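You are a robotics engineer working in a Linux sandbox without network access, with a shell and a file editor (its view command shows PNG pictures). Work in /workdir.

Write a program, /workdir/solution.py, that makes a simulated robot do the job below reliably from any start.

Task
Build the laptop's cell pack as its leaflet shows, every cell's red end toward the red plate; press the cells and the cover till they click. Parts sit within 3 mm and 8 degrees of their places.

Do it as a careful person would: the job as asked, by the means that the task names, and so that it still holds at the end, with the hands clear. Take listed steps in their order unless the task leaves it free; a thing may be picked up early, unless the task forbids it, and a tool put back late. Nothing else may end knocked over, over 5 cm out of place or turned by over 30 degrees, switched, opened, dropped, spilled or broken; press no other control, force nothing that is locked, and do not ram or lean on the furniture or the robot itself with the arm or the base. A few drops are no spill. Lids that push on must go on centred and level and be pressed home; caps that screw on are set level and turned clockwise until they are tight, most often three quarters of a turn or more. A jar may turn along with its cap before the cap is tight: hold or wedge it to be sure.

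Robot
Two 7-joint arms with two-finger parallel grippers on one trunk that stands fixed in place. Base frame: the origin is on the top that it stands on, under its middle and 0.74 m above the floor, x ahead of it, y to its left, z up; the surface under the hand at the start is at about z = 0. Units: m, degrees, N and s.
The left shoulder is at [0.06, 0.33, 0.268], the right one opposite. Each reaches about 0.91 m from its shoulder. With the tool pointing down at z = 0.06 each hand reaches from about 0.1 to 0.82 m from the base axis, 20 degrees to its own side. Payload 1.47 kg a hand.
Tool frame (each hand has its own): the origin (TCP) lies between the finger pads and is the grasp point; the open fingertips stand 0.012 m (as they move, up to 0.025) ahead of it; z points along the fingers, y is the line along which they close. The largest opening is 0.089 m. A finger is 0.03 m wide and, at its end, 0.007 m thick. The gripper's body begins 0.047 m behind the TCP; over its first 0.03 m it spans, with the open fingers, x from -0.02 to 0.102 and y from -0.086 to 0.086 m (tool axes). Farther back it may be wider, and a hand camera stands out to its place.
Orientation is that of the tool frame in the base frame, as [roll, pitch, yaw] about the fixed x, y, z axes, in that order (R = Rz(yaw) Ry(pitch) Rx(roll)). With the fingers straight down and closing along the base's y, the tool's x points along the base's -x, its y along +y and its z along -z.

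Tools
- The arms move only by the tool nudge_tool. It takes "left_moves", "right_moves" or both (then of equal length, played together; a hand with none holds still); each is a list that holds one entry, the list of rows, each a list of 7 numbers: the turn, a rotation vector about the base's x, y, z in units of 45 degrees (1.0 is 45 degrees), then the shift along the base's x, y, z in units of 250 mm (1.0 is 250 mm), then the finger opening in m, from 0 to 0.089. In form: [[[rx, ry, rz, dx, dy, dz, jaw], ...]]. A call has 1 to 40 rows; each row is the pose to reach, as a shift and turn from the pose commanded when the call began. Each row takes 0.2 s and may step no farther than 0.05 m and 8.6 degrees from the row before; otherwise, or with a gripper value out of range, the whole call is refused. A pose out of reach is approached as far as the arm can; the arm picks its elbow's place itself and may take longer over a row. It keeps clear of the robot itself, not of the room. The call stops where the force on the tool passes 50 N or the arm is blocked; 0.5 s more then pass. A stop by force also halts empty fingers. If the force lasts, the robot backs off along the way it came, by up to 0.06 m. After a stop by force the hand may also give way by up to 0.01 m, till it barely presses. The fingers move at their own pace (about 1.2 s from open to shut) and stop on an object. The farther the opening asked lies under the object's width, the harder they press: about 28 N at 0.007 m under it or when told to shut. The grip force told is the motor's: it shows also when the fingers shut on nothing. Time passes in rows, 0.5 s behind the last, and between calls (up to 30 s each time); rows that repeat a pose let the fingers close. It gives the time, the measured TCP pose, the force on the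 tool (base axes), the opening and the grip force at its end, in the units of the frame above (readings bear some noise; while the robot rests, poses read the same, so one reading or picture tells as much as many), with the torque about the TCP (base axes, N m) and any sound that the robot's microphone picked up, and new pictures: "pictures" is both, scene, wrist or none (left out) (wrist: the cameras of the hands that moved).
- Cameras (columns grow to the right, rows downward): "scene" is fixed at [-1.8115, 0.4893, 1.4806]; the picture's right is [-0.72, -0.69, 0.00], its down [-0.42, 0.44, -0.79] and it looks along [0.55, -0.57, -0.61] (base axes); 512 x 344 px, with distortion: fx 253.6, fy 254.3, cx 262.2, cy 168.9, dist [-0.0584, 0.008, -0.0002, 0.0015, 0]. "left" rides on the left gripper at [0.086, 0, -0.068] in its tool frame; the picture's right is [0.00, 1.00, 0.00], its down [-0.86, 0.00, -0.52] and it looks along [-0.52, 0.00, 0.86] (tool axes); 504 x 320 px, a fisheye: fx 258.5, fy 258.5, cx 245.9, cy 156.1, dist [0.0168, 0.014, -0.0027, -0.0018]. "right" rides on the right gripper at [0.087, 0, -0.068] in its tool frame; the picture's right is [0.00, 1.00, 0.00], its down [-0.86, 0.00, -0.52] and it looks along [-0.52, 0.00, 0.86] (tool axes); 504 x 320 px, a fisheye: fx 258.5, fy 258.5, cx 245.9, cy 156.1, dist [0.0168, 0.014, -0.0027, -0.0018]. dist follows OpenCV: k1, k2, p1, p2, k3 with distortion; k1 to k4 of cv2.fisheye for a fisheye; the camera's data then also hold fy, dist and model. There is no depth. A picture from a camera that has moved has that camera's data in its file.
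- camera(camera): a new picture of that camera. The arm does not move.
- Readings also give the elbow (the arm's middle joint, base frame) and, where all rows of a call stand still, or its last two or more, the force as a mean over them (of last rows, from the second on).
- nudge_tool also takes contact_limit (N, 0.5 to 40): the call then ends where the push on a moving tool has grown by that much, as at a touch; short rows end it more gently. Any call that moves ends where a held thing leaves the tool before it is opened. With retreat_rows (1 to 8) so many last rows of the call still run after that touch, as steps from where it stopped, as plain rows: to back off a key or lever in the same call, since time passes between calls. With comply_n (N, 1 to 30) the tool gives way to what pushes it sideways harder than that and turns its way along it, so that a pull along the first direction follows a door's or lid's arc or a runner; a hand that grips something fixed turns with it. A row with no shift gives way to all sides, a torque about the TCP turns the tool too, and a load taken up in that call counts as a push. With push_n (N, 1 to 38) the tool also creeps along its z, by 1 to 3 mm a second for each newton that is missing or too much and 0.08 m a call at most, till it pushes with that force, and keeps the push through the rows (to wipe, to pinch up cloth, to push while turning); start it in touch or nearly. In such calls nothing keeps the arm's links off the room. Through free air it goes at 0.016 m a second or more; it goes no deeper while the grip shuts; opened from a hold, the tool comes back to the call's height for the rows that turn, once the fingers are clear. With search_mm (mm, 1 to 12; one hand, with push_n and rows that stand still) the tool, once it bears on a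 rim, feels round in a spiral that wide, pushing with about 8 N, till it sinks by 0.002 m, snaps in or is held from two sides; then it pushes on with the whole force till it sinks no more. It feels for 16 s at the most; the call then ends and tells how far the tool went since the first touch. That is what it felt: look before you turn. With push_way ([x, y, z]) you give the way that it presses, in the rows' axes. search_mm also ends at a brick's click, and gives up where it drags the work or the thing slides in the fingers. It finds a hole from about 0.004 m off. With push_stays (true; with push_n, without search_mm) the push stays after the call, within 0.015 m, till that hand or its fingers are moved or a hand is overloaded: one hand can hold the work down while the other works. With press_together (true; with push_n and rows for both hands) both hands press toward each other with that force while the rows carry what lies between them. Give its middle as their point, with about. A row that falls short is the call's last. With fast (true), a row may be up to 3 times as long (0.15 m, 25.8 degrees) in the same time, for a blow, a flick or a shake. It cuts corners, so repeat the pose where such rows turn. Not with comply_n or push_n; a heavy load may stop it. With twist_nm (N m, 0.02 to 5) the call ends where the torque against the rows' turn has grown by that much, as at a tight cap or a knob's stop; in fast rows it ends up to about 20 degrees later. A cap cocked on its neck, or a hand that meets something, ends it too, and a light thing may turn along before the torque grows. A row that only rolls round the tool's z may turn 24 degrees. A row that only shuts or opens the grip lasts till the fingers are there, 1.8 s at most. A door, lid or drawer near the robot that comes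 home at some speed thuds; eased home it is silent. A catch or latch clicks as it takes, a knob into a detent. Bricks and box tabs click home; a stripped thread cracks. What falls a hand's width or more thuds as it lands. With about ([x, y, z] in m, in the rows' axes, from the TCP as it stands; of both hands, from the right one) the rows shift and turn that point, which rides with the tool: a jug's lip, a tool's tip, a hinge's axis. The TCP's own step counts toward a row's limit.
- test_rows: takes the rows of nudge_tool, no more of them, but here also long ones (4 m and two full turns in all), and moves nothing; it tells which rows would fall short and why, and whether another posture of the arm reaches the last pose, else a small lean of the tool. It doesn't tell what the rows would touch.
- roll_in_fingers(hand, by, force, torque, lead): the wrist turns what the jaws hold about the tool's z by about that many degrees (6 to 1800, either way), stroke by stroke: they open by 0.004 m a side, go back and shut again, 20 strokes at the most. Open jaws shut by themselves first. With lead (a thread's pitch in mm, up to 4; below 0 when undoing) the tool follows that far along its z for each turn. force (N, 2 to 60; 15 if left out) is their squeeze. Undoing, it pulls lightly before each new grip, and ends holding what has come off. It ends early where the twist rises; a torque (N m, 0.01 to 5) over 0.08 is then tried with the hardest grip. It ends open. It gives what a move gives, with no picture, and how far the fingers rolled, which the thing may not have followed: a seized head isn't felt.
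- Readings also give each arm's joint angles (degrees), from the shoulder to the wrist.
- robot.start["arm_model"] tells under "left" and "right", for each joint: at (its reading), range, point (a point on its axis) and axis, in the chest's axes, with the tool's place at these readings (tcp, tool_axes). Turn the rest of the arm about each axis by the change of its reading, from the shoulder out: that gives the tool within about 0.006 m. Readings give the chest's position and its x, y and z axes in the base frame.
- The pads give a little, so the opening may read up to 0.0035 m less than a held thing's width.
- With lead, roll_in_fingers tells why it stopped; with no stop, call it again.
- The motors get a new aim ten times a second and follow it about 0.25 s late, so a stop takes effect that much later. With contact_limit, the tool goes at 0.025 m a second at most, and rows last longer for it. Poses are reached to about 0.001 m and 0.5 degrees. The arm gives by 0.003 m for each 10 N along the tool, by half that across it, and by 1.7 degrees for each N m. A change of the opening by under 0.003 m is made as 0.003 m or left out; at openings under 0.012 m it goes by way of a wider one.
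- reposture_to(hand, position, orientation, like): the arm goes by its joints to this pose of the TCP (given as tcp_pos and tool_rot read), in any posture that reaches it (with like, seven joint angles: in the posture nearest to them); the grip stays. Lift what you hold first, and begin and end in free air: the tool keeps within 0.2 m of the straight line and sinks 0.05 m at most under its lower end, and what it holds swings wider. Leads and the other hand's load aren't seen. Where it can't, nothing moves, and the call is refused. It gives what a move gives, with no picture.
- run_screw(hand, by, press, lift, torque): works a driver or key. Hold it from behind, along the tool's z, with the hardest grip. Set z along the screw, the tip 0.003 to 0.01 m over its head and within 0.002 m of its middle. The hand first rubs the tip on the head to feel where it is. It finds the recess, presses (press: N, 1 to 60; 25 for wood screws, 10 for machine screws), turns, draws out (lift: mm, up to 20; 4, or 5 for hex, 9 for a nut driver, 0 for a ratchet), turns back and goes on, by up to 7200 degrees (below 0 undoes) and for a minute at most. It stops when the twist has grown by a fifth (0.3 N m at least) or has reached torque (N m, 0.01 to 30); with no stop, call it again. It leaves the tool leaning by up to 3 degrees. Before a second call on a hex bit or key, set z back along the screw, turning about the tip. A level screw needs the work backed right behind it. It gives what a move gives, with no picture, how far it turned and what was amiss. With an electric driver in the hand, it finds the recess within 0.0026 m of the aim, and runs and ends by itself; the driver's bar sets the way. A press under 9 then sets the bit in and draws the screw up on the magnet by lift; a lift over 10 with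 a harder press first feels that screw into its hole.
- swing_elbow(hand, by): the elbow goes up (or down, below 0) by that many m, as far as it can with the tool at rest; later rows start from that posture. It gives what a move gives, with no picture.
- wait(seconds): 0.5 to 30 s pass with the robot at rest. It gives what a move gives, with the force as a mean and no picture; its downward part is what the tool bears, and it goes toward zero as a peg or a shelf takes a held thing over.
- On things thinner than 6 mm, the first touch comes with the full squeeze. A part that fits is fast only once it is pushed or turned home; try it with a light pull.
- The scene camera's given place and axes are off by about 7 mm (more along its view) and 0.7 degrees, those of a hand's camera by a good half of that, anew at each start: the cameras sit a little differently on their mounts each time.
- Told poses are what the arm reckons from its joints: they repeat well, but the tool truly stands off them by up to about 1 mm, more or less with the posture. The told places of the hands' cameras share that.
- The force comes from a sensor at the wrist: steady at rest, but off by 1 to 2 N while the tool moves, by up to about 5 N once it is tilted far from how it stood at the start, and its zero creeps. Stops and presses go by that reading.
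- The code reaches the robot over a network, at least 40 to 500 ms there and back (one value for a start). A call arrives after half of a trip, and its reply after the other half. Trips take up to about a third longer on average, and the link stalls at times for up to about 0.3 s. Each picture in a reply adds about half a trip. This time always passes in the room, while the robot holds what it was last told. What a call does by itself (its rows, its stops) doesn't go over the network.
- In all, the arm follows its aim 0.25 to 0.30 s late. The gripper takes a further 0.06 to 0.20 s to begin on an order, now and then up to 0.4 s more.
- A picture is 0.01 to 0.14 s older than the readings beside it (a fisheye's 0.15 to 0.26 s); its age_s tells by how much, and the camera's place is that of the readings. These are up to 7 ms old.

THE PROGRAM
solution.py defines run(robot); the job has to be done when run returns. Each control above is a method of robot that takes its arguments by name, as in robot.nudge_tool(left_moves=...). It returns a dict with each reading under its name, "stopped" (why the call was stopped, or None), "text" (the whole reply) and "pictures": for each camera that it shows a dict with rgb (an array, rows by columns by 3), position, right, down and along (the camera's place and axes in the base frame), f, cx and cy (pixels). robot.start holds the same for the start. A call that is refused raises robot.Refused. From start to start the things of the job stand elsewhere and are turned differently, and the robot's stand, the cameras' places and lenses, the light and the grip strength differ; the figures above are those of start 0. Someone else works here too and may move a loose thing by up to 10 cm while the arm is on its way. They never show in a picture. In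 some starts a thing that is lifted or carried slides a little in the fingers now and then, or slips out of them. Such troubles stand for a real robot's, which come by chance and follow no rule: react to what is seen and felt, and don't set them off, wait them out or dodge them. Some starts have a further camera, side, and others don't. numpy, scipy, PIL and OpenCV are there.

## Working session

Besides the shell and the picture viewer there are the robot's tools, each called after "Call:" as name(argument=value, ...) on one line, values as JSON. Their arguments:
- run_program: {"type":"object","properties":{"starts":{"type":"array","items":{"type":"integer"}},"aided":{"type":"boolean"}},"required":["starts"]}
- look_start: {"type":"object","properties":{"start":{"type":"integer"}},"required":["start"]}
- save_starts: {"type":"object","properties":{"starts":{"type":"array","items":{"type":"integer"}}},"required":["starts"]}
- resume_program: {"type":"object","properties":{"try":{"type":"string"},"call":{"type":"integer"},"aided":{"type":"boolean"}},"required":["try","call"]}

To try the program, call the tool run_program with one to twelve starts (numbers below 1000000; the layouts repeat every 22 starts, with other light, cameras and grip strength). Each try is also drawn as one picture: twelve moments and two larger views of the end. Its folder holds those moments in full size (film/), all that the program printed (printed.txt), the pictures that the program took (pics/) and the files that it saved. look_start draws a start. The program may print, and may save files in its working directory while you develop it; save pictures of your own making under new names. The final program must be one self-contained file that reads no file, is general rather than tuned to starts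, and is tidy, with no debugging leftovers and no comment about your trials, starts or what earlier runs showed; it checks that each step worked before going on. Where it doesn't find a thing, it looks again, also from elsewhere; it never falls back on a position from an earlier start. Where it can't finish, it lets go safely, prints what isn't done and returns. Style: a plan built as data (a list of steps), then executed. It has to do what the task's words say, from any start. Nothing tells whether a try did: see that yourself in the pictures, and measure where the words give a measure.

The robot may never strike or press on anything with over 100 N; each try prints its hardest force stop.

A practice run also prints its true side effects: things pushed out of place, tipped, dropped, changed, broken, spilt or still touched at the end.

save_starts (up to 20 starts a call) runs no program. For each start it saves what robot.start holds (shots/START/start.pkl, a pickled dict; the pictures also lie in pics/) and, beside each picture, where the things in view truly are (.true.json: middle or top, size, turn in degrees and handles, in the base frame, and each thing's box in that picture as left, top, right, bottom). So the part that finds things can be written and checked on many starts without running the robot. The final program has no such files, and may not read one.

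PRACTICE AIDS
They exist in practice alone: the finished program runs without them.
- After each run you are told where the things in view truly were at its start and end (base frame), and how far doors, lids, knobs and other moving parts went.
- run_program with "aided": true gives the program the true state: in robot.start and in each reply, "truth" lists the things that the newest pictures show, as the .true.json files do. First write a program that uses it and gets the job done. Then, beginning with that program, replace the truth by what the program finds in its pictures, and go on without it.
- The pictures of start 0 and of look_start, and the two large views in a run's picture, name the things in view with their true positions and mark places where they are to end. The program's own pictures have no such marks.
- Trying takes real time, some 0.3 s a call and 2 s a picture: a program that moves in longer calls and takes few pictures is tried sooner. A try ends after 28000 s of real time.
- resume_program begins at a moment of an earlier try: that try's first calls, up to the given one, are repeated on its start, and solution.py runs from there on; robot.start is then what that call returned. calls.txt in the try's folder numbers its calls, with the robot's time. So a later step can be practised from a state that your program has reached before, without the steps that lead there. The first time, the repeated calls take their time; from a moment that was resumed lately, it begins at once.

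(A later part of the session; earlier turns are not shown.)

```bash
cd /workdir; cat src/i_job.py
```

```text
# ---------------------------------------------------------------- the job

@dataclass
class Handling:
    """How a kind of part is held and put in; in mm and degrees."""
    openings: tuple   # of the fingers as they come down, beyond its width
    release: float    # the opening beyond its width that lets it go
    bite: float       # how far the fingertips reach below its middle
    deepest: float    # how far a corner of theirs may reach below its middle; more if the hand leans across it
    offsets: tuple    # where along its length it may be held
    leans: tuple      # how the hand may lean along it and across it
    floor: float      # how far above the table the fingers stay as it is put in; it falls the rest of the way
    play: float       # how far short of that it may stop and yet be in


LEANS = ((0, 0), (20, 0), (-20, 0))
CELL_LEANS = tuple(product((0, 20, -20, 40, -40), (0, 20, -20)))
FLAT_LEANS = tuple(product((0, 15, -15, 45, -45), (0, 8, -8, 16, -16, 30, -30)))
FLAT_OFFSETS = (0, 8, -8, 16, -16, 27, -27)
HANDLING = {**dict.fromkeys(PLATES.values(), Handling((15,), 10, -2.7, 0.3, (0,), LEANS, 12.3, 5)),
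            **dict.fromkeys((BOARD, INVERTED_BOARD), Handling((18,), 11, -3.5, 0.3, (0,), LEANS, 12.3, 5)),
            **dict.fromkeys(LEANING.values(), Handling((18,), 10, -2, 0.3, (0,), LEANS, 0, 0)),
            **dict.fromkeys(LYING.values(), Handling((8, 4.5), 10, 4, 0, FLAT_OFFSETS, FLAT_LEANS, 0, 0)),
            CELL: Handling((17.6, 8.6), 4.6, 4, 5.5, (0, -10, 10, -20, 20), CELL_LEANS, 21.6, 0),
            COVER: Handling((18, 10), 10, 2.8, 8, (0, -15, 15), LEANS, 2, 5)}
SQUEEZE = 11 * MM
PINCH_PUSH = 18.0   # N; keeps the fingertips from riding up on a flat part
# Where a part is offered to its seat, one place after the other: along and across the part, in mm.
OFFERS = ((0, 0), (1, 0), (-1, 0), (0, 0), (0, 1), (0, -1), (2, 0), (-2, 0), (0, 2), (0, -2))
RISE = 0.07
LEEWAYS = (0.0, 5 * MM, 10 * MM)
RIB_OPENING = 14 * MM
SEAT_PLAY = 2.5 * MM
PRESS_LIMIT = 46.0
TRIES = 30


@dataclass(eq=False)
class Step:
    """A part, its seat in the shell's frame, and whether it is pressed till it clicks."""
    name: str
    kind: Kind
    seat: np.ndarray
    clicks: bool = False

    @property
    def seatings(self):
        """The plates are the same either way round."""
        return [self.seat] + ([self.seat @ HALF_TURN] if self.kind in PLATES.values() else [])


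def seat(x, y, z, yaw=0):
    return pose(x * MM, y * MM, z * MM, yaw)


# The shell's x runs toward the red plate, its y toward the guard board; a cell's x runs toward its red end.
PLAN = [Step('red plate', PLATES['red'], seat(103.5, -2, 11.3, 90)),
        Step('black plate', PLATES['black'], seat(-103.5, -2, 11.3, 90)),
        Step('first white plate', PLATES['white'], seat(34.5, -2, 11.3, 90)),
        Step('second white plate', PLATES['white'], seat(-34.5, -2, 11.3, 90)),
        Step('guard board', BOARD, seat(0, 23.4, 11.5)),
        *(Step(f'cell {1 + k}', CELL, seat(x, y, 11.6), clicks=True)
          for k, (y, x) in enumerate(product((9.1, -13.1), (69, 0, -69)))),
        Step('cover', COVER, seat(0, 0, 15.5), clicks=True)]


@dataclass
class Grasp:
    """A way to take a part: the tool's pose in the part's frame, and the fingers' opening. One that is not firm gets
    only the fingers' corners round a cell's end: it can roll the cell, but not lift it."""
    part: Part
    tool: np.ndarray
    opening: float
    cost: float
    firm: bool = True

    @property
    def hold(self):
        return gripped(inverse(self.tool))

    def visit(self, arm):
        """The arm's way to this grasp. It costs more, the more it is like those that have failed."""
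        visit = arm.visit(self.part.place @ self.tool, RISE, self.opening)
        for failed_arm, tool in self.part.failures if visit else ():
            shift, turn = (np.linalg.norm(each) for each in difference(tool, self.tool))
            visit.cost += 0.5 + 6 * (arm is failed_arm) * ramp(turn + 10 * shift, 0.9, 0)
        return visit


def gripped(hold):
    """A part's pose in the tool's frame once the fingers have shut on it and squared it."""
    across = hold[:3, abs(hold[1, :3]).argmax()]
    across = across * np.sign(across[1])
    turn = unit(np.cross(across, [0, 1, 0])) * np.degrees(np.arccos(min(across[1], 1)))
    squared = small_move([0, 0, 0, *turn]) @ hold
    squared[:3, 3] = hold[:3, 3] * [1, 0, 1]
    return squared


def squarely_held(hold):
    """Whether a lying part is held by its edges, near its middle and square to the fingers."""
    return abs(hold[0, 0]) > 0.99 and hold[2, 2] < -0.99 and abs(hold[0, 3]) < 10 * MM


def release_gap(kind, hold):
    return (span(kind, hold) + HANDLING[kind].release) * MM


def resting(kind, hold):
    """How a held part is set down on the table, and what kind it is then. An inverted board is to topple over."""
    if kind is INVERTED_BOARD:
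        return pose(z=8.3 * MM, roll=-30), LYING[BOARD]
    if kind not in LYING.values():
        return pose(z=kind.height), kind.upright
    if span(kind, hold) == kind.size[2]:
        return pose(z=kind.proper.height) @ ON_SIDE, kind.proper
    return pose(z=kind.height), kind


def finger_points(opening, tip):
    """Points on the ends of both fingers, in the tool's frame."""
    return np.vstack([box(range(-15, 16, 3), way * (opening / 2 + np.array([0, thick / 2, thick])), [tip / MM - back])
                      for way in (1, -1) for thick, back in ((7, 0), (7, 4), (7, 9), (12, 14))])


def release_pose(kind, hold, place):
    """The tool's pose as it lets a part go into a seat at this place."""
    tool, handling = place @ inverse(hold), HANDLING[kind]
    fingers = finger_points(release_gap(kind, hold) / MM, fingertip(kind.size[1] * MM))
    return raised(tool, max(handling.floor * MM - carried(tool, fingers)[:, 2].min(), 0))


def touch_pose(place):
    """The pose at which the shut fingers, pointing down along this place's z, touch it with their lowest part."""
    tool = place @ DOWN
    points = carried(tool, finger_points(0, fingertip(0.0)))
    lowest = points[points[:, 2] < points[:, 2].min() + 0.5 * MM].mean(0)
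    return pose(*(place[:3, 3] - lowest)) @ tool


class Job:
    def __init__(self, robot):
        self.body = Body(robot)
        self.bench = Bench(self.body)
        self.offered = None   # the part that has been let go over its seat, and its pose in the shell's frame
        self.misfits = 0      # how often it has been felt not to lie there

    @property
    def carrier(self):
        return next((arm for arm in self.body.arms if arm.held), None)

    # -- choosing

    def grasps(self, part):
        if part.kind in LYING.values():
            return sorted(self.flat_grasps(part), key=lambda grasp: grasp.cost)[:80]
        return self.upright_grasps(part)

    def upright_grasps(self, part):
        """Ways to take a part by its sides. A cell may also be taken by its ends, which needs less room beside it."""
        handling = HANDLING[part.kind]
        near = [other for other in self.bench.parts if other not in (part, part.base)
                and other.gaps(part.place[:3, 3]) < 0.09]
        beds = [other for other in near if other.kind.paint == 'pink']
        others = [other for other in near if other not in beds]
        top = pose(z=part.kind.size[2] * MM / 2)
        upright = top @ pose(roll=-np.degrees(np.arcsin(part.place[2, 1])) * part.kind.thin) @ inverse(top)
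        for turn, offset, lean, spare in product(QUARTERS, handling.offsets, handling.leans, handling.openings):
            by_ends = turn % 180 > 0
            if by_ends and (part.kind is not CELL or lean[1] or abs(offset) > 10):
                continue
            width = part.kind.size[0 if by_ends else 1]
            tip = fingertip(width * MM)
            fingers = finger_points(width + spare, tip)
            tool = pose(yaw=turn) @ pose(offset * MM, 0, 0, 0, *lean) @ pose(z=tip - handling.bite * MM) @ DOWN
            sunk = max(-(handling.deepest + abs(lean[1]) / 10) * MM - carried(tool, fingers)[:, 2].min(), 0)
            swept = carried(part.place @ upright @ tool, np.vstack([fingers, finger_points(width, tip)]))
            floors = heights_of(beds, swept, 2 * MM)
            sunk = (floors + MM - swept[:, 2])[floors > 0].max(initial=sunk)
            tool = upright @ tool @ pose(z=sunk / tool[2, 2])
            room = min((other.gaps(carried(part.place @ tool, fingers)).min() for other in others), default=1.0)
            cost = (0.5 * (spare < handling.openings[0]) + 8 * ramp(room, 4 * MM, -4 * MM) ** 2 + sunk / MM / 2
                    + abs(offset) / 12 + np.abs(lean).sum() / 10 + abs(offset * lean[0]) / 100 + by_ends)
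            yield Grasp(part, tool, (width + spare) * MM, cost, not all(lean) or abs(tool[0, 3]) < 25 * MM)

    def flat_grasps(self, part):
        """Ways to take a lying part by its edges or its ends, the fingers coming down as far as the things let them."""
        handling, half, to_part = HANDLING[part.kind], np.array(part.kind.size) * MM / 2, inverse(part.place)
        ways = product(QUARTERS, handling.offsets, handling.leans, handling.openings)
        for turn, offset, lean, spare in ways:
            by_ends = turn % 180 > 0
            width = part.kind.size[0 if by_ends else 1]
            if width > 70:
                continue
            tip = fingertip(width * MM)
            frame = pose(*part.place[:3, 3], heading(part.place) + turn)
            tool = frame @ pose(offset * MM, 0, 0, 0, *lean) @ pose(z=tip) @ DOWN
            fingers = carried(tool, np.vstack([finger_points(width, tip), finger_points(width + spare, tip)]))
            clearance = (fingers[:, 2] - self.bench.heights(fingers, 1.5 * MM, part)).min()
            edges = box(range(-15, 16, 2), (-width / 2, width / 2), [tip / MM])
            tips = carried(to_part @ tool, edges).reshape(-1, 2, 3)
            beside = abs(tips[..., int(by_ends)]) < half[int(by_ends)] - MM
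            bites = np.sort(np.where(beside, half[2] - tips[..., 2], -1.0), 0)[-2:].mean(0)
            drop = min(clearance, handling.bite * MM - bites.min())
            bite = bites.min() + drop * to_part[2, 2]
            if bite > 0.5 * MM:
                cost = (5 * ramp(bite, 1.8 * MM, 0.5 * MM) + 5 * ramp(beside.sum(0).min(), 6, 2) + by_ends
                        + 0.5 * (spare < handling.openings[0]) + abs(offset) / 8 + np.abs(lean).sum() / 10)
                yield Grasp(part, to_part @ raised(tool, -drop), (width + spare) * MM, cost)

    def shifts(self, part):
        """Shifts that give a fallen part more room, with their costs; the best first."""
        room, body, found = self.bench.room_about(part), carried(part.place, filling(part.kind)), []
        for angle, length in product(QUARTERS, (0.02, 0.045, 0.075, 0.11, 0.15)):
            shift = length * pose(yaw=heading(part.place) + angle)[:3, 0]
            swept = (body + np.linspace(0, shift, 16)[:, None]).reshape(-1, 3)
            blocked = self.bench.heights(swept, 0.0, part) > swept[:, 2] + MM
            blocked |= (room(swept) < MM) & (self.bench.heights(swept, 0.012) == 0)
            found.append((40 * blocked.mean() + 8 * ramp(room(body + shift), 0.02, 0).mean() + 20 * length, shift))
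        return sorted(found, key=lambda each: each[0])

    def contacts(self, part, shift):
        """Poses behind a part from which the shut fingers can give it a shift, with their costs; the best first."""
        fingers, track = finger_points(0, fingertip(0.0)), np.linspace(0, shift, 16)[:, None]
        body, way = carried(part.place, filling(part.kind)), unit(shift)
        across = np.cross([0, 0, 1], way)
        for aside, yaw in product((0, 0.35, -0.35, 0.6, -0.6), QUARTERS):
            tool = touch_pose(levelled(part.place, 0.0) @ pose(yaw=yaw))
            tool[:3, 3] += across * aside * (np.ptp(body @ across) / 2 + 0.015)
            tool[:3, 3] += way * ((body @ way).min() - (carried(tool, fingers) @ way).max() - 5 * MM)
            swept = carried(tool, fingers) + track
            floor = (self.bench.heights(swept, 1.5 * MM, part) - swept[..., 2]).max(1)
            if floor.max() < body[:, 2].max() - MM:
                yield 2.4 * abs(aside), raised(tool, floor.max() + 3 * MM * (floor[0] < floor.max()))

    def choose_shove(self, part):
        """The visits at both ends of the best way to shift a part, if possible to where it can be taken."""
        best, least, place = None, np.inf, part.place
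        for cost, shift in self.shifts(part):
            ways = (([arm.visit(each, RISE, 0.0) for each in (tool, pose(*shift) @ tool)], cost + extra)
                    for extra, tool in self.contacts(part, shift) for arm in self.body.arms if cost + extra < least)
            visits, cost = next((way for way in ways if all(way[0])), (None, np.inf))
            if visits:
                part.place = pose(*shift) @ place
                cost += 0 if self.choose(None, [part], 8) else 5
                part.place = place
            if cost < least:
                best, least = visits, cost
        return best

    def visit_holding(self, arm, kind, hold, tool, start=None):
        return arm.visit(tool, RISE, release_gap(kind, hold), kind.balls(hold), start)

    def way_in(self, step, arm, hold, start=None):
        """The visit that takes a held part to its seat, and its pose in the shell's frame."""
        if hold[2, 2] > -0.9 or abs(hold[1, 0]) > 0.5:
            return None, None
        for seating in step.seatings:
            tool = release_pose(step.kind, hold, self.bench.shell.place @ seating)
            put = self.visit_holding(arm, step.kind, hold, tool, start)
            if put:
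                put.cost += 0 if seating is step.seat else 8
                return put, seating
        return None, None

    def choose(self, step, parts, least=np.inf):
        """The best grasp that costs less than given, and its visits. For a step, the same hand puts the part in."""
        best = None
        grasps = sorted((grasp for part in parts for grasp in self.grasps(part)), key=lambda grasp: grasp.cost)
        for grasp, arm in product(grasps, self.body.arms):
            visits = [grasp.visit(arm) if grasp.cost < least - 0.5 else None]
            if step and visits[0] and grasp.cost + visits[0].cost < least:
                visits.append(self.way_in(step, arm, grasp.hold, visits[0].way[-1])[0])
            if all(visits) and grasp.cost + sum(visit.cost for visit in visits) < least:
                best, least = (grasp, *visits), grasp.cost + sum(visit.cost for visit in visits)
        return best

    def resting_places(self, arm, part, hold):
        """Poses in which a part may be laid down, each with the part as it will then lie: where it came from, if that
        was a good place, and on the bare table."""
        shell = self.bench.shell.place
        on_table = part.kind in (CELL, COVER) and part.place[2, 3] < part.kind.height + 2 * MM
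< truncated lines 283-444 >
...ol[2, 3] + 0.04 and distance(before, shell.place) < 2 * MM:
                break
            view = arm.look(raised(tool, 0.035))
        return tool

    def clear_slot(self, arm, tool):
        """Brings the board in sideways over the shell's wall, so that it pushes the plates' ends out of its slot."""
        level = raised(tool, 15 * MM + BOARD.height - (tool @ arm.hold)[2, 3])
        outside, inside = (pose(*self.bench.shell.place[:3, 1] * aside * MM) @ level for aside in (6, -0.8))
        arm.move(raised(outside, 8 * MM), 0.015)
        if not arm.feel(outside):
            arm.feel(inside)

    def spread_plates(self, arm, seating):
        """Dips each end of the held cell into its pocket in turn, and pushes the plate there upright."""
        above, start = raised(self.bench.shell.place @ seating, 16 * MM), arm.aim
        for way in (1, -1):
            inside, outside = (release_pose(CELL, arm.hold, above @ pose(way * along * MM, pitch=8 * way))
                               for along in (-4, 2))
            arm.move(raised(inside, 0.012), 0.015)
            if not arm.feel(inside, 2.0):
                arm.feel(outside, 2.0)
                arm.move(inside)
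            arm.move(raised(inside, 0.012), 5 * MM)
        arm.move(start, 0.015)

    def lower(self, arm, tool):
        """Lowers the held part into its seat; tells whether it went in, as far as can be felt through it."""
        handling = HANDLING[arm.held.kind]
        if not handling.play:
            return not arm.feel(tool, 2.0)
        arm.feel(raised(tool, -2 * MM))
        if arm.held.kind is COVER and SEAT_PLAY < arm.tool[2, 3] - tool[2, 3] < 9 * MM:
            arm.wiggle()
        return arm.tool[2, 3] - tool[2, 3] < handling.play * MM

    def insert(self, arm, visit, seating):
        """Carries the held part to its seat and lets it go there."""
        kind = arm.held.kind
        if kind is COVER:
            views = [self.bench.look_from(arm, raised(visit.hover, 0.01) @ pose(y=way * 0.11)) for way in (1, -1)]
            if any(views):
                self.sight_shell(list(filter(None, views)))
        arm.go_above(visit)
        for along, across in OFFERS:
            tool = self.line_up(arm, visit, seating)
            place = tool @ arm.hold @ pose(along * MM, across * MM)
            tool = place @ inverse(arm.hold)
            if kind is BOARD:
                self.clear_slot(arm, tool)
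            arm.move(raised(tool, (23 + kind.size[2] / 2) * MM - place[2, 3]), 0.015, 2)
            went_in = self.lower(arm, tool)
            self.check_grip(arm)
            if went_in:
                self.offered = arm.held, seating
                self.let_go(arm)
                arm.move(raised(arm.aim, 0.015), 5 * MM)
                return
            arm.move(raised(arm.aim, tool[2, 3] + 0.035 - arm.aim[2, 3]), 0.015)
            if kind is CELL and along < 0:
                self.spread_plates(arm, seating)
        arm.barred.append(visit.tool)
        raise Trouble(f'the {kind.name} does not go in')

    def let_go(self, arm):
        part = arm.held
        part.base = None
        part.place, arm.held = arm.tool @ arm.hold, None
        arm.grip(release_gap(part.kind, arm.hold))

    def lay_down(self, arm, step=None):
        part = arm.held
        visit = self.stopover(step, arm, part, arm.hold) or self.stopover(None, arm, part, arm.hold)
        if not visit:
            raise Trouble(f'there is no place to put the {part.kind.name} down')
        arm.go_above(visit)
        arm.move(raised(visit.tool, 0.025))
        arm.feel(raised(visit.tool, -2 * MM), stride=3 * MM)
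        self.check_grip(arm)
        self.let_go(arm)
        arm.move(raised(arm.aim, 0.02), 5 * MM)
        arm.move(visit.hover)
        if part.kind.thin:
            self.bench.recover(part)

    def upend(self, arm):
        """Turns the hand up, so that a part held by its edges tips onto the lower finger; holds it by its faces."""
        kind, side = arm.held.kind, shoulder(arm.side)[1]
        tools = [pose(x, side * share, z, yaw, 65) @ pose(yaw=roll) for x, share, z, yaw, roll
                 in product((0.3, 0.45), (0.3, 1), (0.3, 0.42, 0.55), range(-90, 91, 30), (90, -90))]
        visits = [arm.visit(tool, 0.0, 0.03, arm.load) for tool in tools
                  if kind.proper is not BOARD or (tool @ arm.hold)[2, 1] > 0]
        if not any(visits):
            raise Trouble(f'the {arm.side} hand cannot turn the {kind.name} up')
        arm.go_above(min(filter(None, visits), key=lambda visit: visit.cost + 4 * visit.tool[2, 3]))
        for spare in (6, 9):
            self.check_grip(arm)
            arm.grip((kind.size[1] + spare) * MM)
            arm.grip(0.0)
            if not arm.holds:
                break
        else:
            raise Trouble(f'the {kind.name} does not tip over')
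        along, up = [np.sign(arm.hold[0, 0] * (arm.tool @ arm.hold)[2, 1]), 0, 0], [0, 0, -1]
        arm.hold = pose(arm.hold[0, 3], 0, fingertip(0.0) - kind.proper.height)
        arm.hold[:3, :3] = np.column_stack([along, up, np.cross(along, up)])
        self.check_grip(arm)

    def reach_over(self, choices, gap):
        """Brings a hand above the easiest of some poses in the shell's frame, each given with a cost.
        Gives the arm and that pose."""
        shell, best, least = self.bench.shell, None, np.inf
        for (cost, local), arm in product(choices, self.body.arms):
            if not cost and in_line(arm.tool, shell.place @ local, 0.03) and arm.tool[2, 3] < 0.15:
                return arm, local
        self.lift_hands()
        for (cost, local), arm in product(sorted(choices, key=lambda choice: choice[0]), self.body.arms):
            visit = arm.visit(shell.place @ local, RISE, gap) if cost < least else None
            if visit and cost + visit.cost < least:
                best, least = (visit, local), cost + visit.cost
        if not best:
            raise Trouble('no hand gets above the shell')
        best[0].arm.go_above(best[0])
        return best[0].arm, best[1]

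    def hover_over(self, arm, local, lying=None):
        """Sees the shell again from close above a pose in its frame, with a part that lies loose in it.
        Gives that pose."""
        shell = self.bench.shell
        planned = shell.place @ local
        view = arm.look(raised(planned, 0.03))
        if lying and lying[0].kind is COVER:
            found = fit_thing(COVER, COVER.shape, [view], slid(shell.place @ lying[1]), (10, 10, 3, 0, 2, 10))
            if found.match > 0.6 and abs(found.place[2, 3] - lying[1][2, 3]) < 3 * MM:
                shell.place = levelled(found.place @ inverse(lying[1]), 0.0)
        else:
            self.sight_shell([view], [(lying[0].kind.shape, shell.place @ lying[1])] if lying else [])
        if not in_line(shell.place @ local, planned):
            raise Trouble('the shell has moved')
        return shell.place @ local

    def draw_out(self, target):
        """Draws the empty shell over the table by its middle rib."""
        shell = self.bench.shell
        choices = [(1, touch_pose(seat(x, -2, 5, yaw))) for x in (0, 69, -69) for yaw in (0, 180)]
        arm, local = self.reach_over(choices, RIB_OPENING)
        arm.grip(RIB_OPENING)
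        tool = self.hover_over(arm, local)
        arm.move(raised(tool, 0.012))
        if arm.feel(tool, 4.0):
            raise Trouble('the fingers do not get down beside the rib')
        arm.grip(0.0)
        try:
            arm.feel(target @ local, 8.0, 3 * MM)
        finally:
            shell.place = levelled(arm.tool @ inverse(local), 0.0)
            arm.grip(RIB_OPENING)
            arm.lift()
        self.sight_shell([arm.look()])

    def press(self, arm, idle):
        """Presses straight down, harder and harder, till there is a click."""
        for _ in range(30):
            force = arm.reading('force') - idle
            if self.body.clicks or force[2] > PRESS_LIMIT or not arm.push(1.8 * MM, force[:2] * GIVE / 2):
                return

    def press_home(self, step, part, seating):
        """Feels that a part lies down in its seat, and presses it there if it is to click."""
        top = raised(seating, part.kind.size[2] * MM / 2)
        arm, local = self.reach_over([(np.abs(lean).sum() / 15, touch_pose(top @ pose(0, 0, 0, yaw, *lean)))
                                      for yaw in (0, 180) for lean in HANDLING[part.kind].leans], 0.0)
        tool = self.hover_over(arm, local, (part, seating))
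        arm.move(raised(tool, 0.025))
        arm.grip(0.0)
        idle = arm.reading('force')
        touched = arm.feel(raised(tool, -4 * MM), stride=2 * MM)
        if touched and step.clicks and SEAT_PLAY < arm.tool[2, 3] - tool[2, 3] < 15 * MM:
            arm.wiggle()
        seated = touched and abs(arm.tool[2, 3] - tool[2, 3]) < SEAT_PLAY
        if seated and step.clicks:
            self.press(arm, idle)
        arm.move(raised(arm.tool, 0.01), 5 * MM)
        arm.lift()
        if not seated:
            self.offered, self.misfits = None, self.misfits + 1
            self.bench.recover(part)
            raise Trouble(f'the {part.kind.name} does not lie in its seat')
        if step.clicks and not self.body.clicks:
            raise Trouble('there was no click')

    # -- the steps

    def prepare(self):
        """Finds the things, and draws the shell a little away from a column that would hinder the hands."""
        self.bench.survey()
        target = self.bench.roomy_place()
        for _ in range(3):
            if not 0.012 < distance(self.bench.shell.place, target) < 0.045:
                return
            try:
                self.draw_out(target)
            except Trouble as trouble:
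                print(f'shell: {trouble}')
                self.lift_hands()

    def fetch(self, step):
        """Takes a part for a step; one that has strayed comes first. What is in the way of a fallen part is taken
        before it, and the part is shoved on if it cannot be taken."""
        self.misfits = 0
        parts = self.bench.find(step.kind)
        strays = [part for part in parts if self.bench.lies_on_shell(part.place) or step.kind.thin and not part.base]
        parts, fallen = strays[:1] or parts, bool(strays) and step.kind.thin
        choices = [parts]
        if fallen:
            choices = [[part] for part in self.bench.in_the_way() + parts if len(part.failures) < 3]
        for choice in choices:
            way = self.way_to_take(step, choice)
            if way:
                self.take(*way)
                return
        if fallen:
            parts[0].failures.clear()
            self.shove(parts[0])
        self.bench.recover(parts[0])
        raise Trouble(f'the {step.kind.name} could not be taken where it was')

    def lodged(self, step):
        """A cell that has dropped into a pocket the right way round stays there till it is that pocket's turn.
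        Gives the step's own, with its seat."""
        shell, own = self.bench.shell, None
        for part, later in product(self.bench.every(CELL), PLAN[PLAN.index(step):]):
            if later.kind is CELL and in_line(part.place, shell.place @ later.seat, 4 * MM):
                part.base, part.local = shell, later.seat
                own = (part, step.seat) if later is step else own
        return own

    def advance(self, step):
        """Takes a step further from where it stands; tells whether it is done."""
        if not self.offered and not self.carrier and self.misfits < 2:
            self.offered = self.lodged(step)
        if not self.offered:
            if not self.carrier:
                self.fetch(step)
            arm = self.carrier
            if arm.held.kind in LYING.values() and squarely_held(arm.hold):
                self.upend(arm)
            put, seating = self.way_in(step, arm, arm.hold) if arm.held.kind is step.kind else (None, None)
            if not put:
                self.lay_down(arm, step)
                return False
            self.insert(arm, put, seating)
        self.press_home(step, *self.offered)
        self.bench.seat(*self.offered)
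        return True

    def back_off(self, step):
        """Gets the hands up after some trouble, and goes after what has slipped out of them."""
        for arm in self.body.arms:
            if arm.held:
                arm.grip(arm.jaw)
            lost = arm.held if arm.held and not arm.holds else None
            if lost:
                self.let_go(arm)
            arm.lift()
            if lost:
                self.go_after(step, lost)

    def go_after(self, step, lost):
        """Looks for a part that has slipped out. If it may have fallen into its seat, that is left to be felt."""
        found = lost.kind is not CELL and self.bench.recover(lost)
        part, within = (found, 3 * MM) if found else (lost, 0.012)
        self.offered = next(((part, seating) for seating in step.seatings if part.kind is step.kind
                             and in_line(part.place, self.bench.shell.place @ seating, within)), None)
        if not self.offered and lost.kind is CELL:
            self.bench.recover(lost)

    def carry_out(self, step):
        """Tries a step again and again; tells whether it is done."""
        tries, troubled = TRIES, False
        self.offered, self.misfits, self.body.clicks, self.body.leeway = None, 0, 0, 0.0
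        for arm in self.body.arms:
            arm.shunned, arm.barred = [], []
        while tries > 0:
            try:
                if troubled:
                    self.back_off(step)
                if self.advance(step):
                    return True
                tries -= 1
            except Trouble as trouble:
                print(f'{step.name}: {trouble}')
                tries, troubled = tries - trouble.weight, True
        return False

    def withdraw(self):
        """Lays down what is still held, if need be right where it is, and takes the hands away from the pack."""
        for arm in self.body.arms:
            arm.shunned, arm.barred = [], []
            with suppress(Trouble):
                arm.lift()
                if arm.held:
                    self.lay_down(arm)
            with suppress(Trouble):
                if arm.held:
                    arm.feel(raised(arm.aim, -arm.tool[2, 3]), stride=5 * MM)
                    self.let_go(arm)
                    arm.lift()
        for arm in self.body.arms if self.bench.shell else ():
            with suppress(Trouble):
                arm.park((self.bench.shell.place[None, :3, 3], np.array([0.12])))


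def run(robot):
    job, steps = Job(robot), list(PLAN)
    try:
        job.prepare()
        while steps and job.carry_out(steps[0]):
            steps.pop(0)
    except Exception as error:
        print(f'Stopping: {error!r}')
    job.withdraw()
    print('Not done: ' + ', '.join(step.name for step in steps) if steps else 'The pack is built.')
```

```bash
cd /workdir; cat tools/build.sh; cat dev/hook.py; cat dev/main.py; cat dev/tilt.py; cat tools/ed.py
```

```text
#!/bin/bash
# build.sh [dev]: joins src/*.py into lib.py (for tools) and solution.py
cd /workdir
cat src/*.py > dev/lib.py
if [ "$1" = dev ]; then cat dev/lib.py dev/hook.py $2 > solution.py; elif [ "$1" = final ]; then cp dev/lib.py solution.py; fi


# ================================================================ development hook
import pickle, time, traceback, builtins
np.set_printoptions(precision=2, suppress=True, linewidth=200)
_log = open('log.txt', 'w'); SHOTS = []; TAG = ['']; T0 = time.process_time(); TRUTH = {}
def note(*a): builtins.print(*a, file=_log, flush=True)
def ps(m): return '(%.1f %.1f %.1f|%.1f)' % (*m[:3, 3] * 1e3, heading(m))
def things(r):
    t = r.get('truth')
    return (t['things'] if isinstance(t, dict) else t) or []
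class Spy:
    def __init__(s, robot): s.r = robot; s.start = robot.start; s.Refused = robot.Refused; s.n = 0; s.last = robot.start
    def __getattr__(s, name):
        def call(**k):
            s.n += 1
            try: r = getattr(s.r, name)(**k)
            except s.Refused as e:
                note(f'#{s.n} {name} REFUSED', e, np.round(k['like']) if 'like' in k else ''); raise
            if name == 'test_rows':
                note(f'#{s.n} test', r['text'][:300]); return r
            s.last = r
            h = k.get('hand') or ('left' if 'left_moves' in k else 'right')
            x = ''
            if name == 'reposture_to': x = 'J%s off %.0f' % (np.round(r[h + '_joint angles']).astype(int), abs(np.array(k['like']) - r[h + '_joint angles']).max())
            elif name == 'nudge_tool':
                w = np.array(k[h + '_moves'][0]); x = 'd%s r%.1f n%d%s%s' % (w[-1, 3:6] * 250, np.linalg.norm(w[-1, :3]) * 45, len(w), ' lim%g' % k['contact_limit'] if 'contact_limit' in k else '', ' PIC%d' % len(SHOTS) if 'pictures' in k else '')
            note(f"  #{s.n} t{r['time_s']:.0f} {name[:3]} {h[0]} {x} -> {np.array(r[h + '_tcp_pos']) * 1e3} g{r[h + '_finger_gap'] * 1e3:.1f} F{np.array(r[h + '_force'])}", r.get('heard') or '', 'STOP ' + r['stopped'][:150] if r['stopped'] else '')
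            if r['stopped'] and 'as much as was asked' not in r['stopped']: note('!! STOP', s.n, r['stopped'][:200])
            return r
        return call
_view = Arm.view
def view_(self, picture):
    v = _view(self, picture); v.n = len(SHOTS); v.truth = things(self.body.reply)
    SHOTS.append(dict(pic={**picture, 'rgb': cv2.imencode('.png', picture['rgb'])[1]}, tool=self.tool, mount=self.mount.copy(), gap=self.gap, hand=self.side, tag=TAG[0], truth=v.truth,
                      held=self.held and self.held.kind.name, hold=self.hold, call=self.body.robot.n, joints=[a.joints for a in self.body.arms]))
    return v
Arm.view = view_
def guarded(main):
    def run(robot):
        try: main(Spy(robot))
        except Exception:
            note(traceback.format_exc()); print('CRASH', traceback.format_exc()[-600:])
        finally:
            note('cpu %.0f' % (time.process_time() - T0)); pickle.dump(SHOTS, open('shots.pkl', 'wb'))
    return run
NAMES = {'cell rest': 'cell rest', 'shell': 'shell', 'cover': 'cover', 'cell': 'lithium', 'plate rack': 'plate rack', 'board rack': 'board rack', 'guard board': 'guard', 'red plate': 'red con', 'black plate': 'black con', 'white plate': 'white con'}
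def versus(kind, place, view):
    ts = [t for t in getattr(view, 'truth', []) if NAMES.get(kind.name, '?') in t['name'] and 'centre' in t]
    if not ts: return ''
    t = min(ts, key=lambda t: np.linalg.norm(place[:3, 3] - t['centre']))
    d = place[:3, :3].T @ (place[:3, 3] - t['centre']) * 1e3
    a = (heading(place) - t['yaw'] - (90 if 'plate' in kind.name and 'rack' not in kind.name else 0) + 180) % 360 - 180
    return 'ERR[%.1f %.1f %.1f|%.1f] tilt%s' % (*d[:2], 0 if kind.paint == 'pink' or kind is SHELL else d[2], a, t['tilt'])
def spy(cls, name, after=None, before=None):
    f = getattr(cls, name)
    def g(self, *a, **k):
        if before: before(self, *a, **k)
        try: r = f(self, *a, **k)
        except Trouble as e:
            if not hasattr(e, 'seen'): note('!! TROUBLE in', name, ':', e); e.seen = 1
            raise
        if after: after(r, self, *a, **k)
        return r
    setattr(cls, name, g)
LAST = []
_fit = fit
def fit(views, shape, guess, slack, reaches=(8, 4, 2, 2), covers=()):
    r = _fit(views, shape, guess, slack, reaches, covers); LAST.append(r); return r
def fits():
    s = ' '.join('%.2f' % r.match for r in LAST[-6:]); LAST.clear(); return s
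def tag(t): TAG[0] = t
spy(Bench, 'track', lambda r, s, p, v, *a: note('   track', p.kind.name, r, ps(p.place), 'p%.1f' % -np.degrees(p.place[2, 0]), versus(p.kind, p.place, v[-1]), fits()))
spy(Bench, 'register', lambda r, s, k, v: note('   register', k.name, [ps(p.place) for p in s.every(k)], fits() and ''))
spy(Bench, 'calibrate_on', lambda r, s, a, p: note('   calibrated', a.side, p.kind.name, r, (inverse(CAMERA_MOUNT) @ a.mount)[:3, 3] * 1e3, np.degrees(difference(CAMERA_MOUNT, a.mount)[1]), ps(p.place), fits()), lambda s, a, p: tag('cal'))
spy(Room, 'find_stands', lambda r, s, v: note('   room', s.walls, [ps(p) for p in s.stands]))
spy(Job, 'advance', None, lambda s, st: (note('== STEP', st.name, 'cpu %.0f' % (time.process_time() - T0)), tag(st.name)))
spy(Job, 'take', None, lambda s, g, v, *l: note(' take', g.part.kind.name, ps(g.part.place), v.arm.side, 'grasp', ps(g.tool), 'lean %.0f %.0f' % tuple(np.degrees(g.tool[2, :2])), 'open %.0f' % (g.opening * 1e3), 'cost %.1f %.1f' % (g.cost, v.cost), ['%.1f' % x.cost for x in l]))
def rel(a, b): d = inverse(a) @ b; return '[%.1f %.1f %.1f|p%.1f y%.1f]' % (*d[:3, 3] * 1e3, -np.degrees(d[2, 0]), heading(d))
OLD = [0]
spy(Job, 'measure_hold', lambda r, s, a, v: note('   hold', a.held.kind.name, 'CHANGED' * (not np.allclose(OLD[0], a.tool @ a.hold)), rel(OLD[0], a.tool @ a.hold), fits()), lambda s, a, v: OLD.__setitem__(0, a.tool @ a.hold))
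LASTV = lambda: type('V', (), dict(truth=SHOTS[-1]['truth']))
spy(Job, 'line_up', lambda r, s, a, *_: note('   book', a.held.kind.name, versus(a.held.kind, a.tool @ a.hold, LASTV())))
spy(Job, 'reach_over', lambda r, s, *a: note('   over', r[0].side, ps(r[1]), 'lean %.0f' % np.degrees(np.arccos(min(1, -r[1][2, 2])))))
spy(Arm, 'wiggle', lambda r, s: note('   wiggled', ps(s.tool)))
for n in ('insert', 'draw_out', 'press_home', 'lay_down', 'withdraw'): spy(Job, n, None, lambda s, *a, n=n: note(' ' + n))
for n in ('find_plates', 'find_board'): spy(Bench, n, lambda r, s, rack: note('   racked', [(p.kind.name, ps(p.local)) for p in s.parts if p.base is rack]))
for n in ('recover', 'search'): spy(Bench, n, None, lambda s, *a, n=n: note(' ' + n))
for n in ('travel', 'park', 'move', 'feel'): spy(Arm, n)
spy(Job, 'fetch', lambda r, s, st: s.body.leeway and note('!! leeway', s.body.leeway))
spy(Bench, 'roomy_place', lambda r, s: note('   roomy', ps(s.shell.place), ps(r)))
def near_truth(kind, place):
    ts = [t for s in SHOTS[-3:] for t in s['truth'] if NAMES.get(kind.name, '?') in t['name'] and 'centre' in t]
    if not ts: return ''
    t = min(ts, key=lambda t: np.linalg.norm(place[:3, 3] - t['centre']))
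    return 'ERR%s tilt%s' % ((place[:3, 3] - t['centre']) * 1e3, t['tilt'])
def tilt(m): return np.degrees(np.arccos(np.clip(m[2, 2], -1, 1)))
def tl(p): return 't%.0f' % tilt(p)
spy(Bench, 'stray_fits', lambda r, s, k, v, m, reach: note('   strays', [x.n for x in v], ' | '.join('%.2f m%.2f %s %s' % (a, f.match, ps(f.place), tl(f.place)) for a, f in r[:1] + [e for e in r if distance(e[1].place, r[0][1].place) > .02][:2]), fits() and ''))
def aspect(k): return 'lying' if k in LYING.values() else 'inverted' if k is INVERTED_BOARD else 'leaning' if k.proper else 'standing'
spy(Bench, 'stray_part', lambda r, s, k, v, p: note('!! stray', k.name, aspect(r.kind), ps(r.place), tl(r.place), 'raw z%.1f' % (p[2, 3] * 1e3), near_truth(k, r.place)))
for n in ('upend', 'shove'): spy(Job, n, None, lambda s, *a, n=n: note(' ' + n))
_sf = Bench.stray_fits
def sf(self, kind, views, middle, reach):
    SHOTS[-1].setdefault('stray', []).append(dict(kind=kind.name, views=[v.n for v in views], middle=middle, reach=reach, stands=self.body.room.stands, parts=[(p.kind.name, p.place) for p in self.parts if not p.kind.proper]))
    return _sf(self, kind, views, middle, reach)
Bench.stray_fits = sf
def traced(name):
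    f = getattr(Job, name)
    def g(self, *a):
        try: return f(self, *a)
        except Trouble: raise
        except Exception: note('!! CRASH', traceback.format_exc()); raise
    setattr(Job, name, g)
traced('prepare'); traced('carry_out')
run = guarded(run)
# stress: the plates are tipped toward a pocket before its cell goes in
_carry = Job.carry_out
def carry_(self, step):
    if step.name in ('cell 1', 'cell 2', 'cell 3'):
        for way in (1, -1):
            x = step.seat[0, 3] / MM + way * 34.5
            try:
                arm, local = self.reach_over([(1, touch_pose(seat(x + way * 14, -8, 16, yaw))) for yaw in (90, 270)], 0.0)
                tool = self.hover_over(arm, local); arm.grip(0.0); arm.move(raised(tool, 0.01)); 
                if not arm.feel(tool): arm.feel(pose(*self.bench.shell.place[:3, 0] * -way * 8 * MM) @ tool, 2.0)
                arm.move(raised(arm.aim, 0.01), 3 * MM); arm.lift()
            except Trouble as e: note('sabotage', e)
    if step.name == 'cell 5': raise KeyError('enough')
    return _carry(self, step)
Job.carry_out = carry_
_line = Job.line_up
def line_(self, arm, *a):
    r = _line(self, arm, *a)
    if arm.held.kind is CELL: note('!! plates', [(t['name'][:3], round((inverse(self.bench.shell.place) @ np.r_[t['centre'], 1])[0] * 1e3, 1), t['tilt']) for t in SHOTS[-1]['truth'] if 'contact plate' in t['name']])
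    return r
Job.line_up = line_
spy(Job, 'spread_plates', None, lambda *a: note('!! spread'))
run = guarded(run)
def sub(p,*pairs):
    s=open(p).read()
    for a,b in zip(pairs[::2],pairs[1::2]):
        assert s.count(a)==1,(p,a,s.count(a)); s=s.replace(a,b)
    open(p,'w').write(s)
def between(p,a,b,new):
    s=open(p).read(); i=s.index(a); j=s.index(b,i) if b else len(s); open(p,'w').write(s[:i]+new+s[j:])
```

```bash
cd /workdir; sed -n 280,446p src/i_job.py
```

```text
        was a good place, and on the bare table."""
        shell = self.bench.shell.place
        on_table = part.kind in (CELL, COVER) and part.place[2, 3] < part.kind.height + 2 * MM
        if part.base or on_table and part not in self.bench.in_the_way():
            yield part.place, Part(part.kind, part.place)
        if not part.base:
            points, (attitude, kind) = self.bench.free_places(part), resting(part.kind, hold)
            handy = np.array([0.33, 0.5 * (shell[1, 3] + shoulder(arm.side)[1] / 3), 0])
            points = points[np.argsort(np.linalg.norm(points - handy, axis=1))][:96:8]
            for point, turn in product(points, (0, 180, 90, 270)):
                place = pose(*point, heading(shell) + turn)
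                yield place @ attitude, Part(kind, raised(place, kind.height))

    def leads_on(self, step, part):
        """Whether a hand can take a part further: a lying one squarely, and the step's own to its seat."""
        if part.kind in LYING.values():
            way = self.choose(None, [part], 2.5)
            return bool(way) and squarely_held(way[0].hold) and way[0].opening > part.kind.size[1] * MM + 6 * MM
        return bool(self.choose(step if part.kind is step.kind else None, [part], 10))

    def stopover(self, step, arm, part, hold):
        """A visit that lays a part down; for a step, at a place that leads on."""
        for place, laid in self.resting_places(arm, part, hold):
            put = self.visit_holding(arm, part.kind, hold, place @ inverse(hold))
            if put and (not step or put.cost < 5 and self.leads_on(step, laid)):
                return put
        return None

    def way_to_take(self, step, parts):
        """A grasp and its visits that lead to the seat, or else to a stopover; with ever less room if need be."""
        ready = all(part.kind is step.kind for part in parts)
        for leeway, dearest in product(LEEWAYS, (12, 16, np.inf)):
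            self.body.leeway = leeway
            way = self.choose(step, parts, dearest) if ready else None
            if way:
                return way
            way = self.choose(None, parts, dearest)
            if way and self.stopover(step if ready else None, way[1].arm, way[0].part, way[0].hold):
                return way
        return None

    # -- handling

    def lift_hands(self):
        for arm in self.body.arms:
            arm.lift()

    def home_in(self, arm, grasp, visit):
        """Looks at a part from ever closer; gives the tool's pose for the grasp."""
        part, views = grasp.part, [arm.look()]
        while True:
            before = part.place
            for each in filter(None, (part.base, part)):
                if not self.bench.track(each, views[-2:]) and not self.bench.track(each, views[-1:]):
                    raise self.bench.missed(each)
            tool = part.place @ grasp.tool
            shift, turn = difference(visit.tool, tool)
            if np.linalg.norm(shift) > 0.012 or np.linalg.norm(turn) > 0.25:
                part.failures.clear()
                raise Trouble(f'the {part.kind.name} has moved')
            if len(views) > 2 or len(views) > 1 and distance(before, part.place) < 2 * MM:
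                return tool
            views.append(arm.look(raised(tool, 0.032)))

    def take(self, grasp, visit, *later):
        arm, part = visit.arm, grasp.part
        part.failures.append((arm, grasp.tool))
        arm.go_above(visit, *later)
        arm.grip(grasp.opening)
        tool = self.home_in(arm, grasp, visit)
        arm.move(raised(tool, 0.02))
        flat = part.kind in LYING.values()
        touched = arm.feel(raised(tool, -2 * MM), 2.0) if flat else arm.feel(tool, 4.0, 3 * MM)
        if arm.tool[2, 3] > tool[2, 3] + 2.5 * MM:
            raise Trouble(f'the fingers do not get down beside the {part.kind.name}')
        if not grasp.firm:
            self.roll_aside(arm, grasp)
            raise Trouble('the cell had to be rolled to where the hand has room')
        if flat and touched:
            arm.push(PINCH_PUSH * GIVE)
        if not self.close_on(arm, grasp):
            arm.grip(grasp.opening)
            if part.kind.thin and not part.base:
                arm.lift()
                self.bench.recover(part)
            raise Trouble(f'the {part.kind.name} is not between the fingers')
        arm.held, arm.hold = part, gripped(inverse(arm.tool) @ part.place)
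        part.failures.clear()
        arm.move(raised(arm.tool, 0.015), 5 * MM)
        arm.move(raised(tool, RISE))

    def close_on(self, arm, grasp):
        """Shuts the fingers; tells whether they hold the part. If they have caught the ribs of a cell's rest as well,
        they take hold again higher up."""
        part, width = grasp.part, span(grasp.part.kind, grasp.hold) * MM
        arm.grip(max(width - SQUEEZE, 0))
        if part.kind is CELL and 0.8 * MM < arm.gap - width < 3 * MM:
            arm.grip(grasp.opening)
            arm.move(raised(arm.tool, 3.5 * MM))
            part.place = raised(part.place, 3.5 * MM)
            arm.grip(width - SQUEEZE)
        return arm.grips(part.kind, grasp.hold)

    def roll_aside(self, arm, grasp):
        """Rolls a cell between the open fingers to the side that the hand leans to."""
        part, start = grasp.part, arm.tool
        arm.feel(pose(*part.place[:3, 1] * np.copysign(0.024, grasp.tool[1, 3])) @ arm.aim, 5.0, 2 * MM)
        part.place = pose(*0.8 * difference(start, arm.tool)[0]) @ part.place
        arm.lift()

    def shove(self, part):
        """Moves a fallen part with the shut fingers to where they have more room beside it."""
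        visits = self.choose_shove(part)
        if not visits:
            return
        first, last = visits
        arm = first.arm
        arm.go_above(first, last)
        arm.barred.append(first.tool)
        arm.grip(0.0)
        arm.move(raised(first.tool, 0.02))
        if arm.feel(raised(first.tool, -3 * MM), 2.0):
            arm.push(2 * GIVE)
        start = arm.tool
        arm.feel(pose(*difference(first.tool, last.tool)[0]) @ arm.aim, 18.0, 4 * MM)
        part.place = pose(*difference(start, arm.tool)[0]) @ part.place
        arm.lift()

    def check_grip(self, arm):
        if not arm.holds:
            raise Trouble(f'the {arm.held.kind.name} has slipped out')

    def measure_hold(self, arm, view):
        """Sees whether the held part has slid in the fingers."""
        kind, place = arm.held.kind, arm.tool @ arm.hold
        bare = copy(view)
        bare.load = []
        guesses = slid(place, (0, 7, -7, 14, -14)) + [place @ pose(pitch=pitch) for pitch in (8, -8, 16, -16)]
        guesses += slid(place @ HALF_TURN, (0, 10, -10)) if kind is CELL else []
        unmoved = fit_thing(kind, kind.shape, [bare], [place], (0.25, 0.5, 0.25, 0, 0.25, 0.5), (2, 2))
        found = fit_thing(kind, kind.shape, [bare], guesses, (3, 1, 1, 0, 2, 1), (6, 3, 2, 2))
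        plainly_moved = found.match > 0.95 and distance(found.place, place) > 2.5 * MM
        if plainly_moved or found.match > max(unmoved.match + 0.17, 0.6):
            arm.hold = gripped(inverse(arm.tool) @ found.place)

    def sight_shell(self, views, covers=()):
        if not self.bench.track(self.bench.shell, views, covers):
            raise self.bench.missed(self.bench.shell)

    def line_up(self, arm, visit, seating):
        """Looks at the held part and the shell from close above; gives the tool's pose that puts the part in."""
        kind, shell = arm.held.kind, self.bench.shell
        view = arm.look()
        for _ in range(3):
            self.check_grip(arm)
            if kind in (CELL, COVER):
                self.measure_hold(arm, view)
            before = shell.place
            if kind is not COVER:
                self.sight_shell([view])
            tool = release_pose(kind, arm.hold, shell.place @ seating)
            shift, turn = difference(visit.tool, tool)
            if np.linalg.norm(shift) > 0.015 or np.linalg.norm(turn) > 0.25:
                raise Trouble(f'the shell or the {kind.name} has moved')
            if arm.tool[2, 3] < tool[2, 3] + 0.04 and distance(before, shell.place) < 2 * MM:
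                break
            view = arm.look(raised(tool, 0.035))
```

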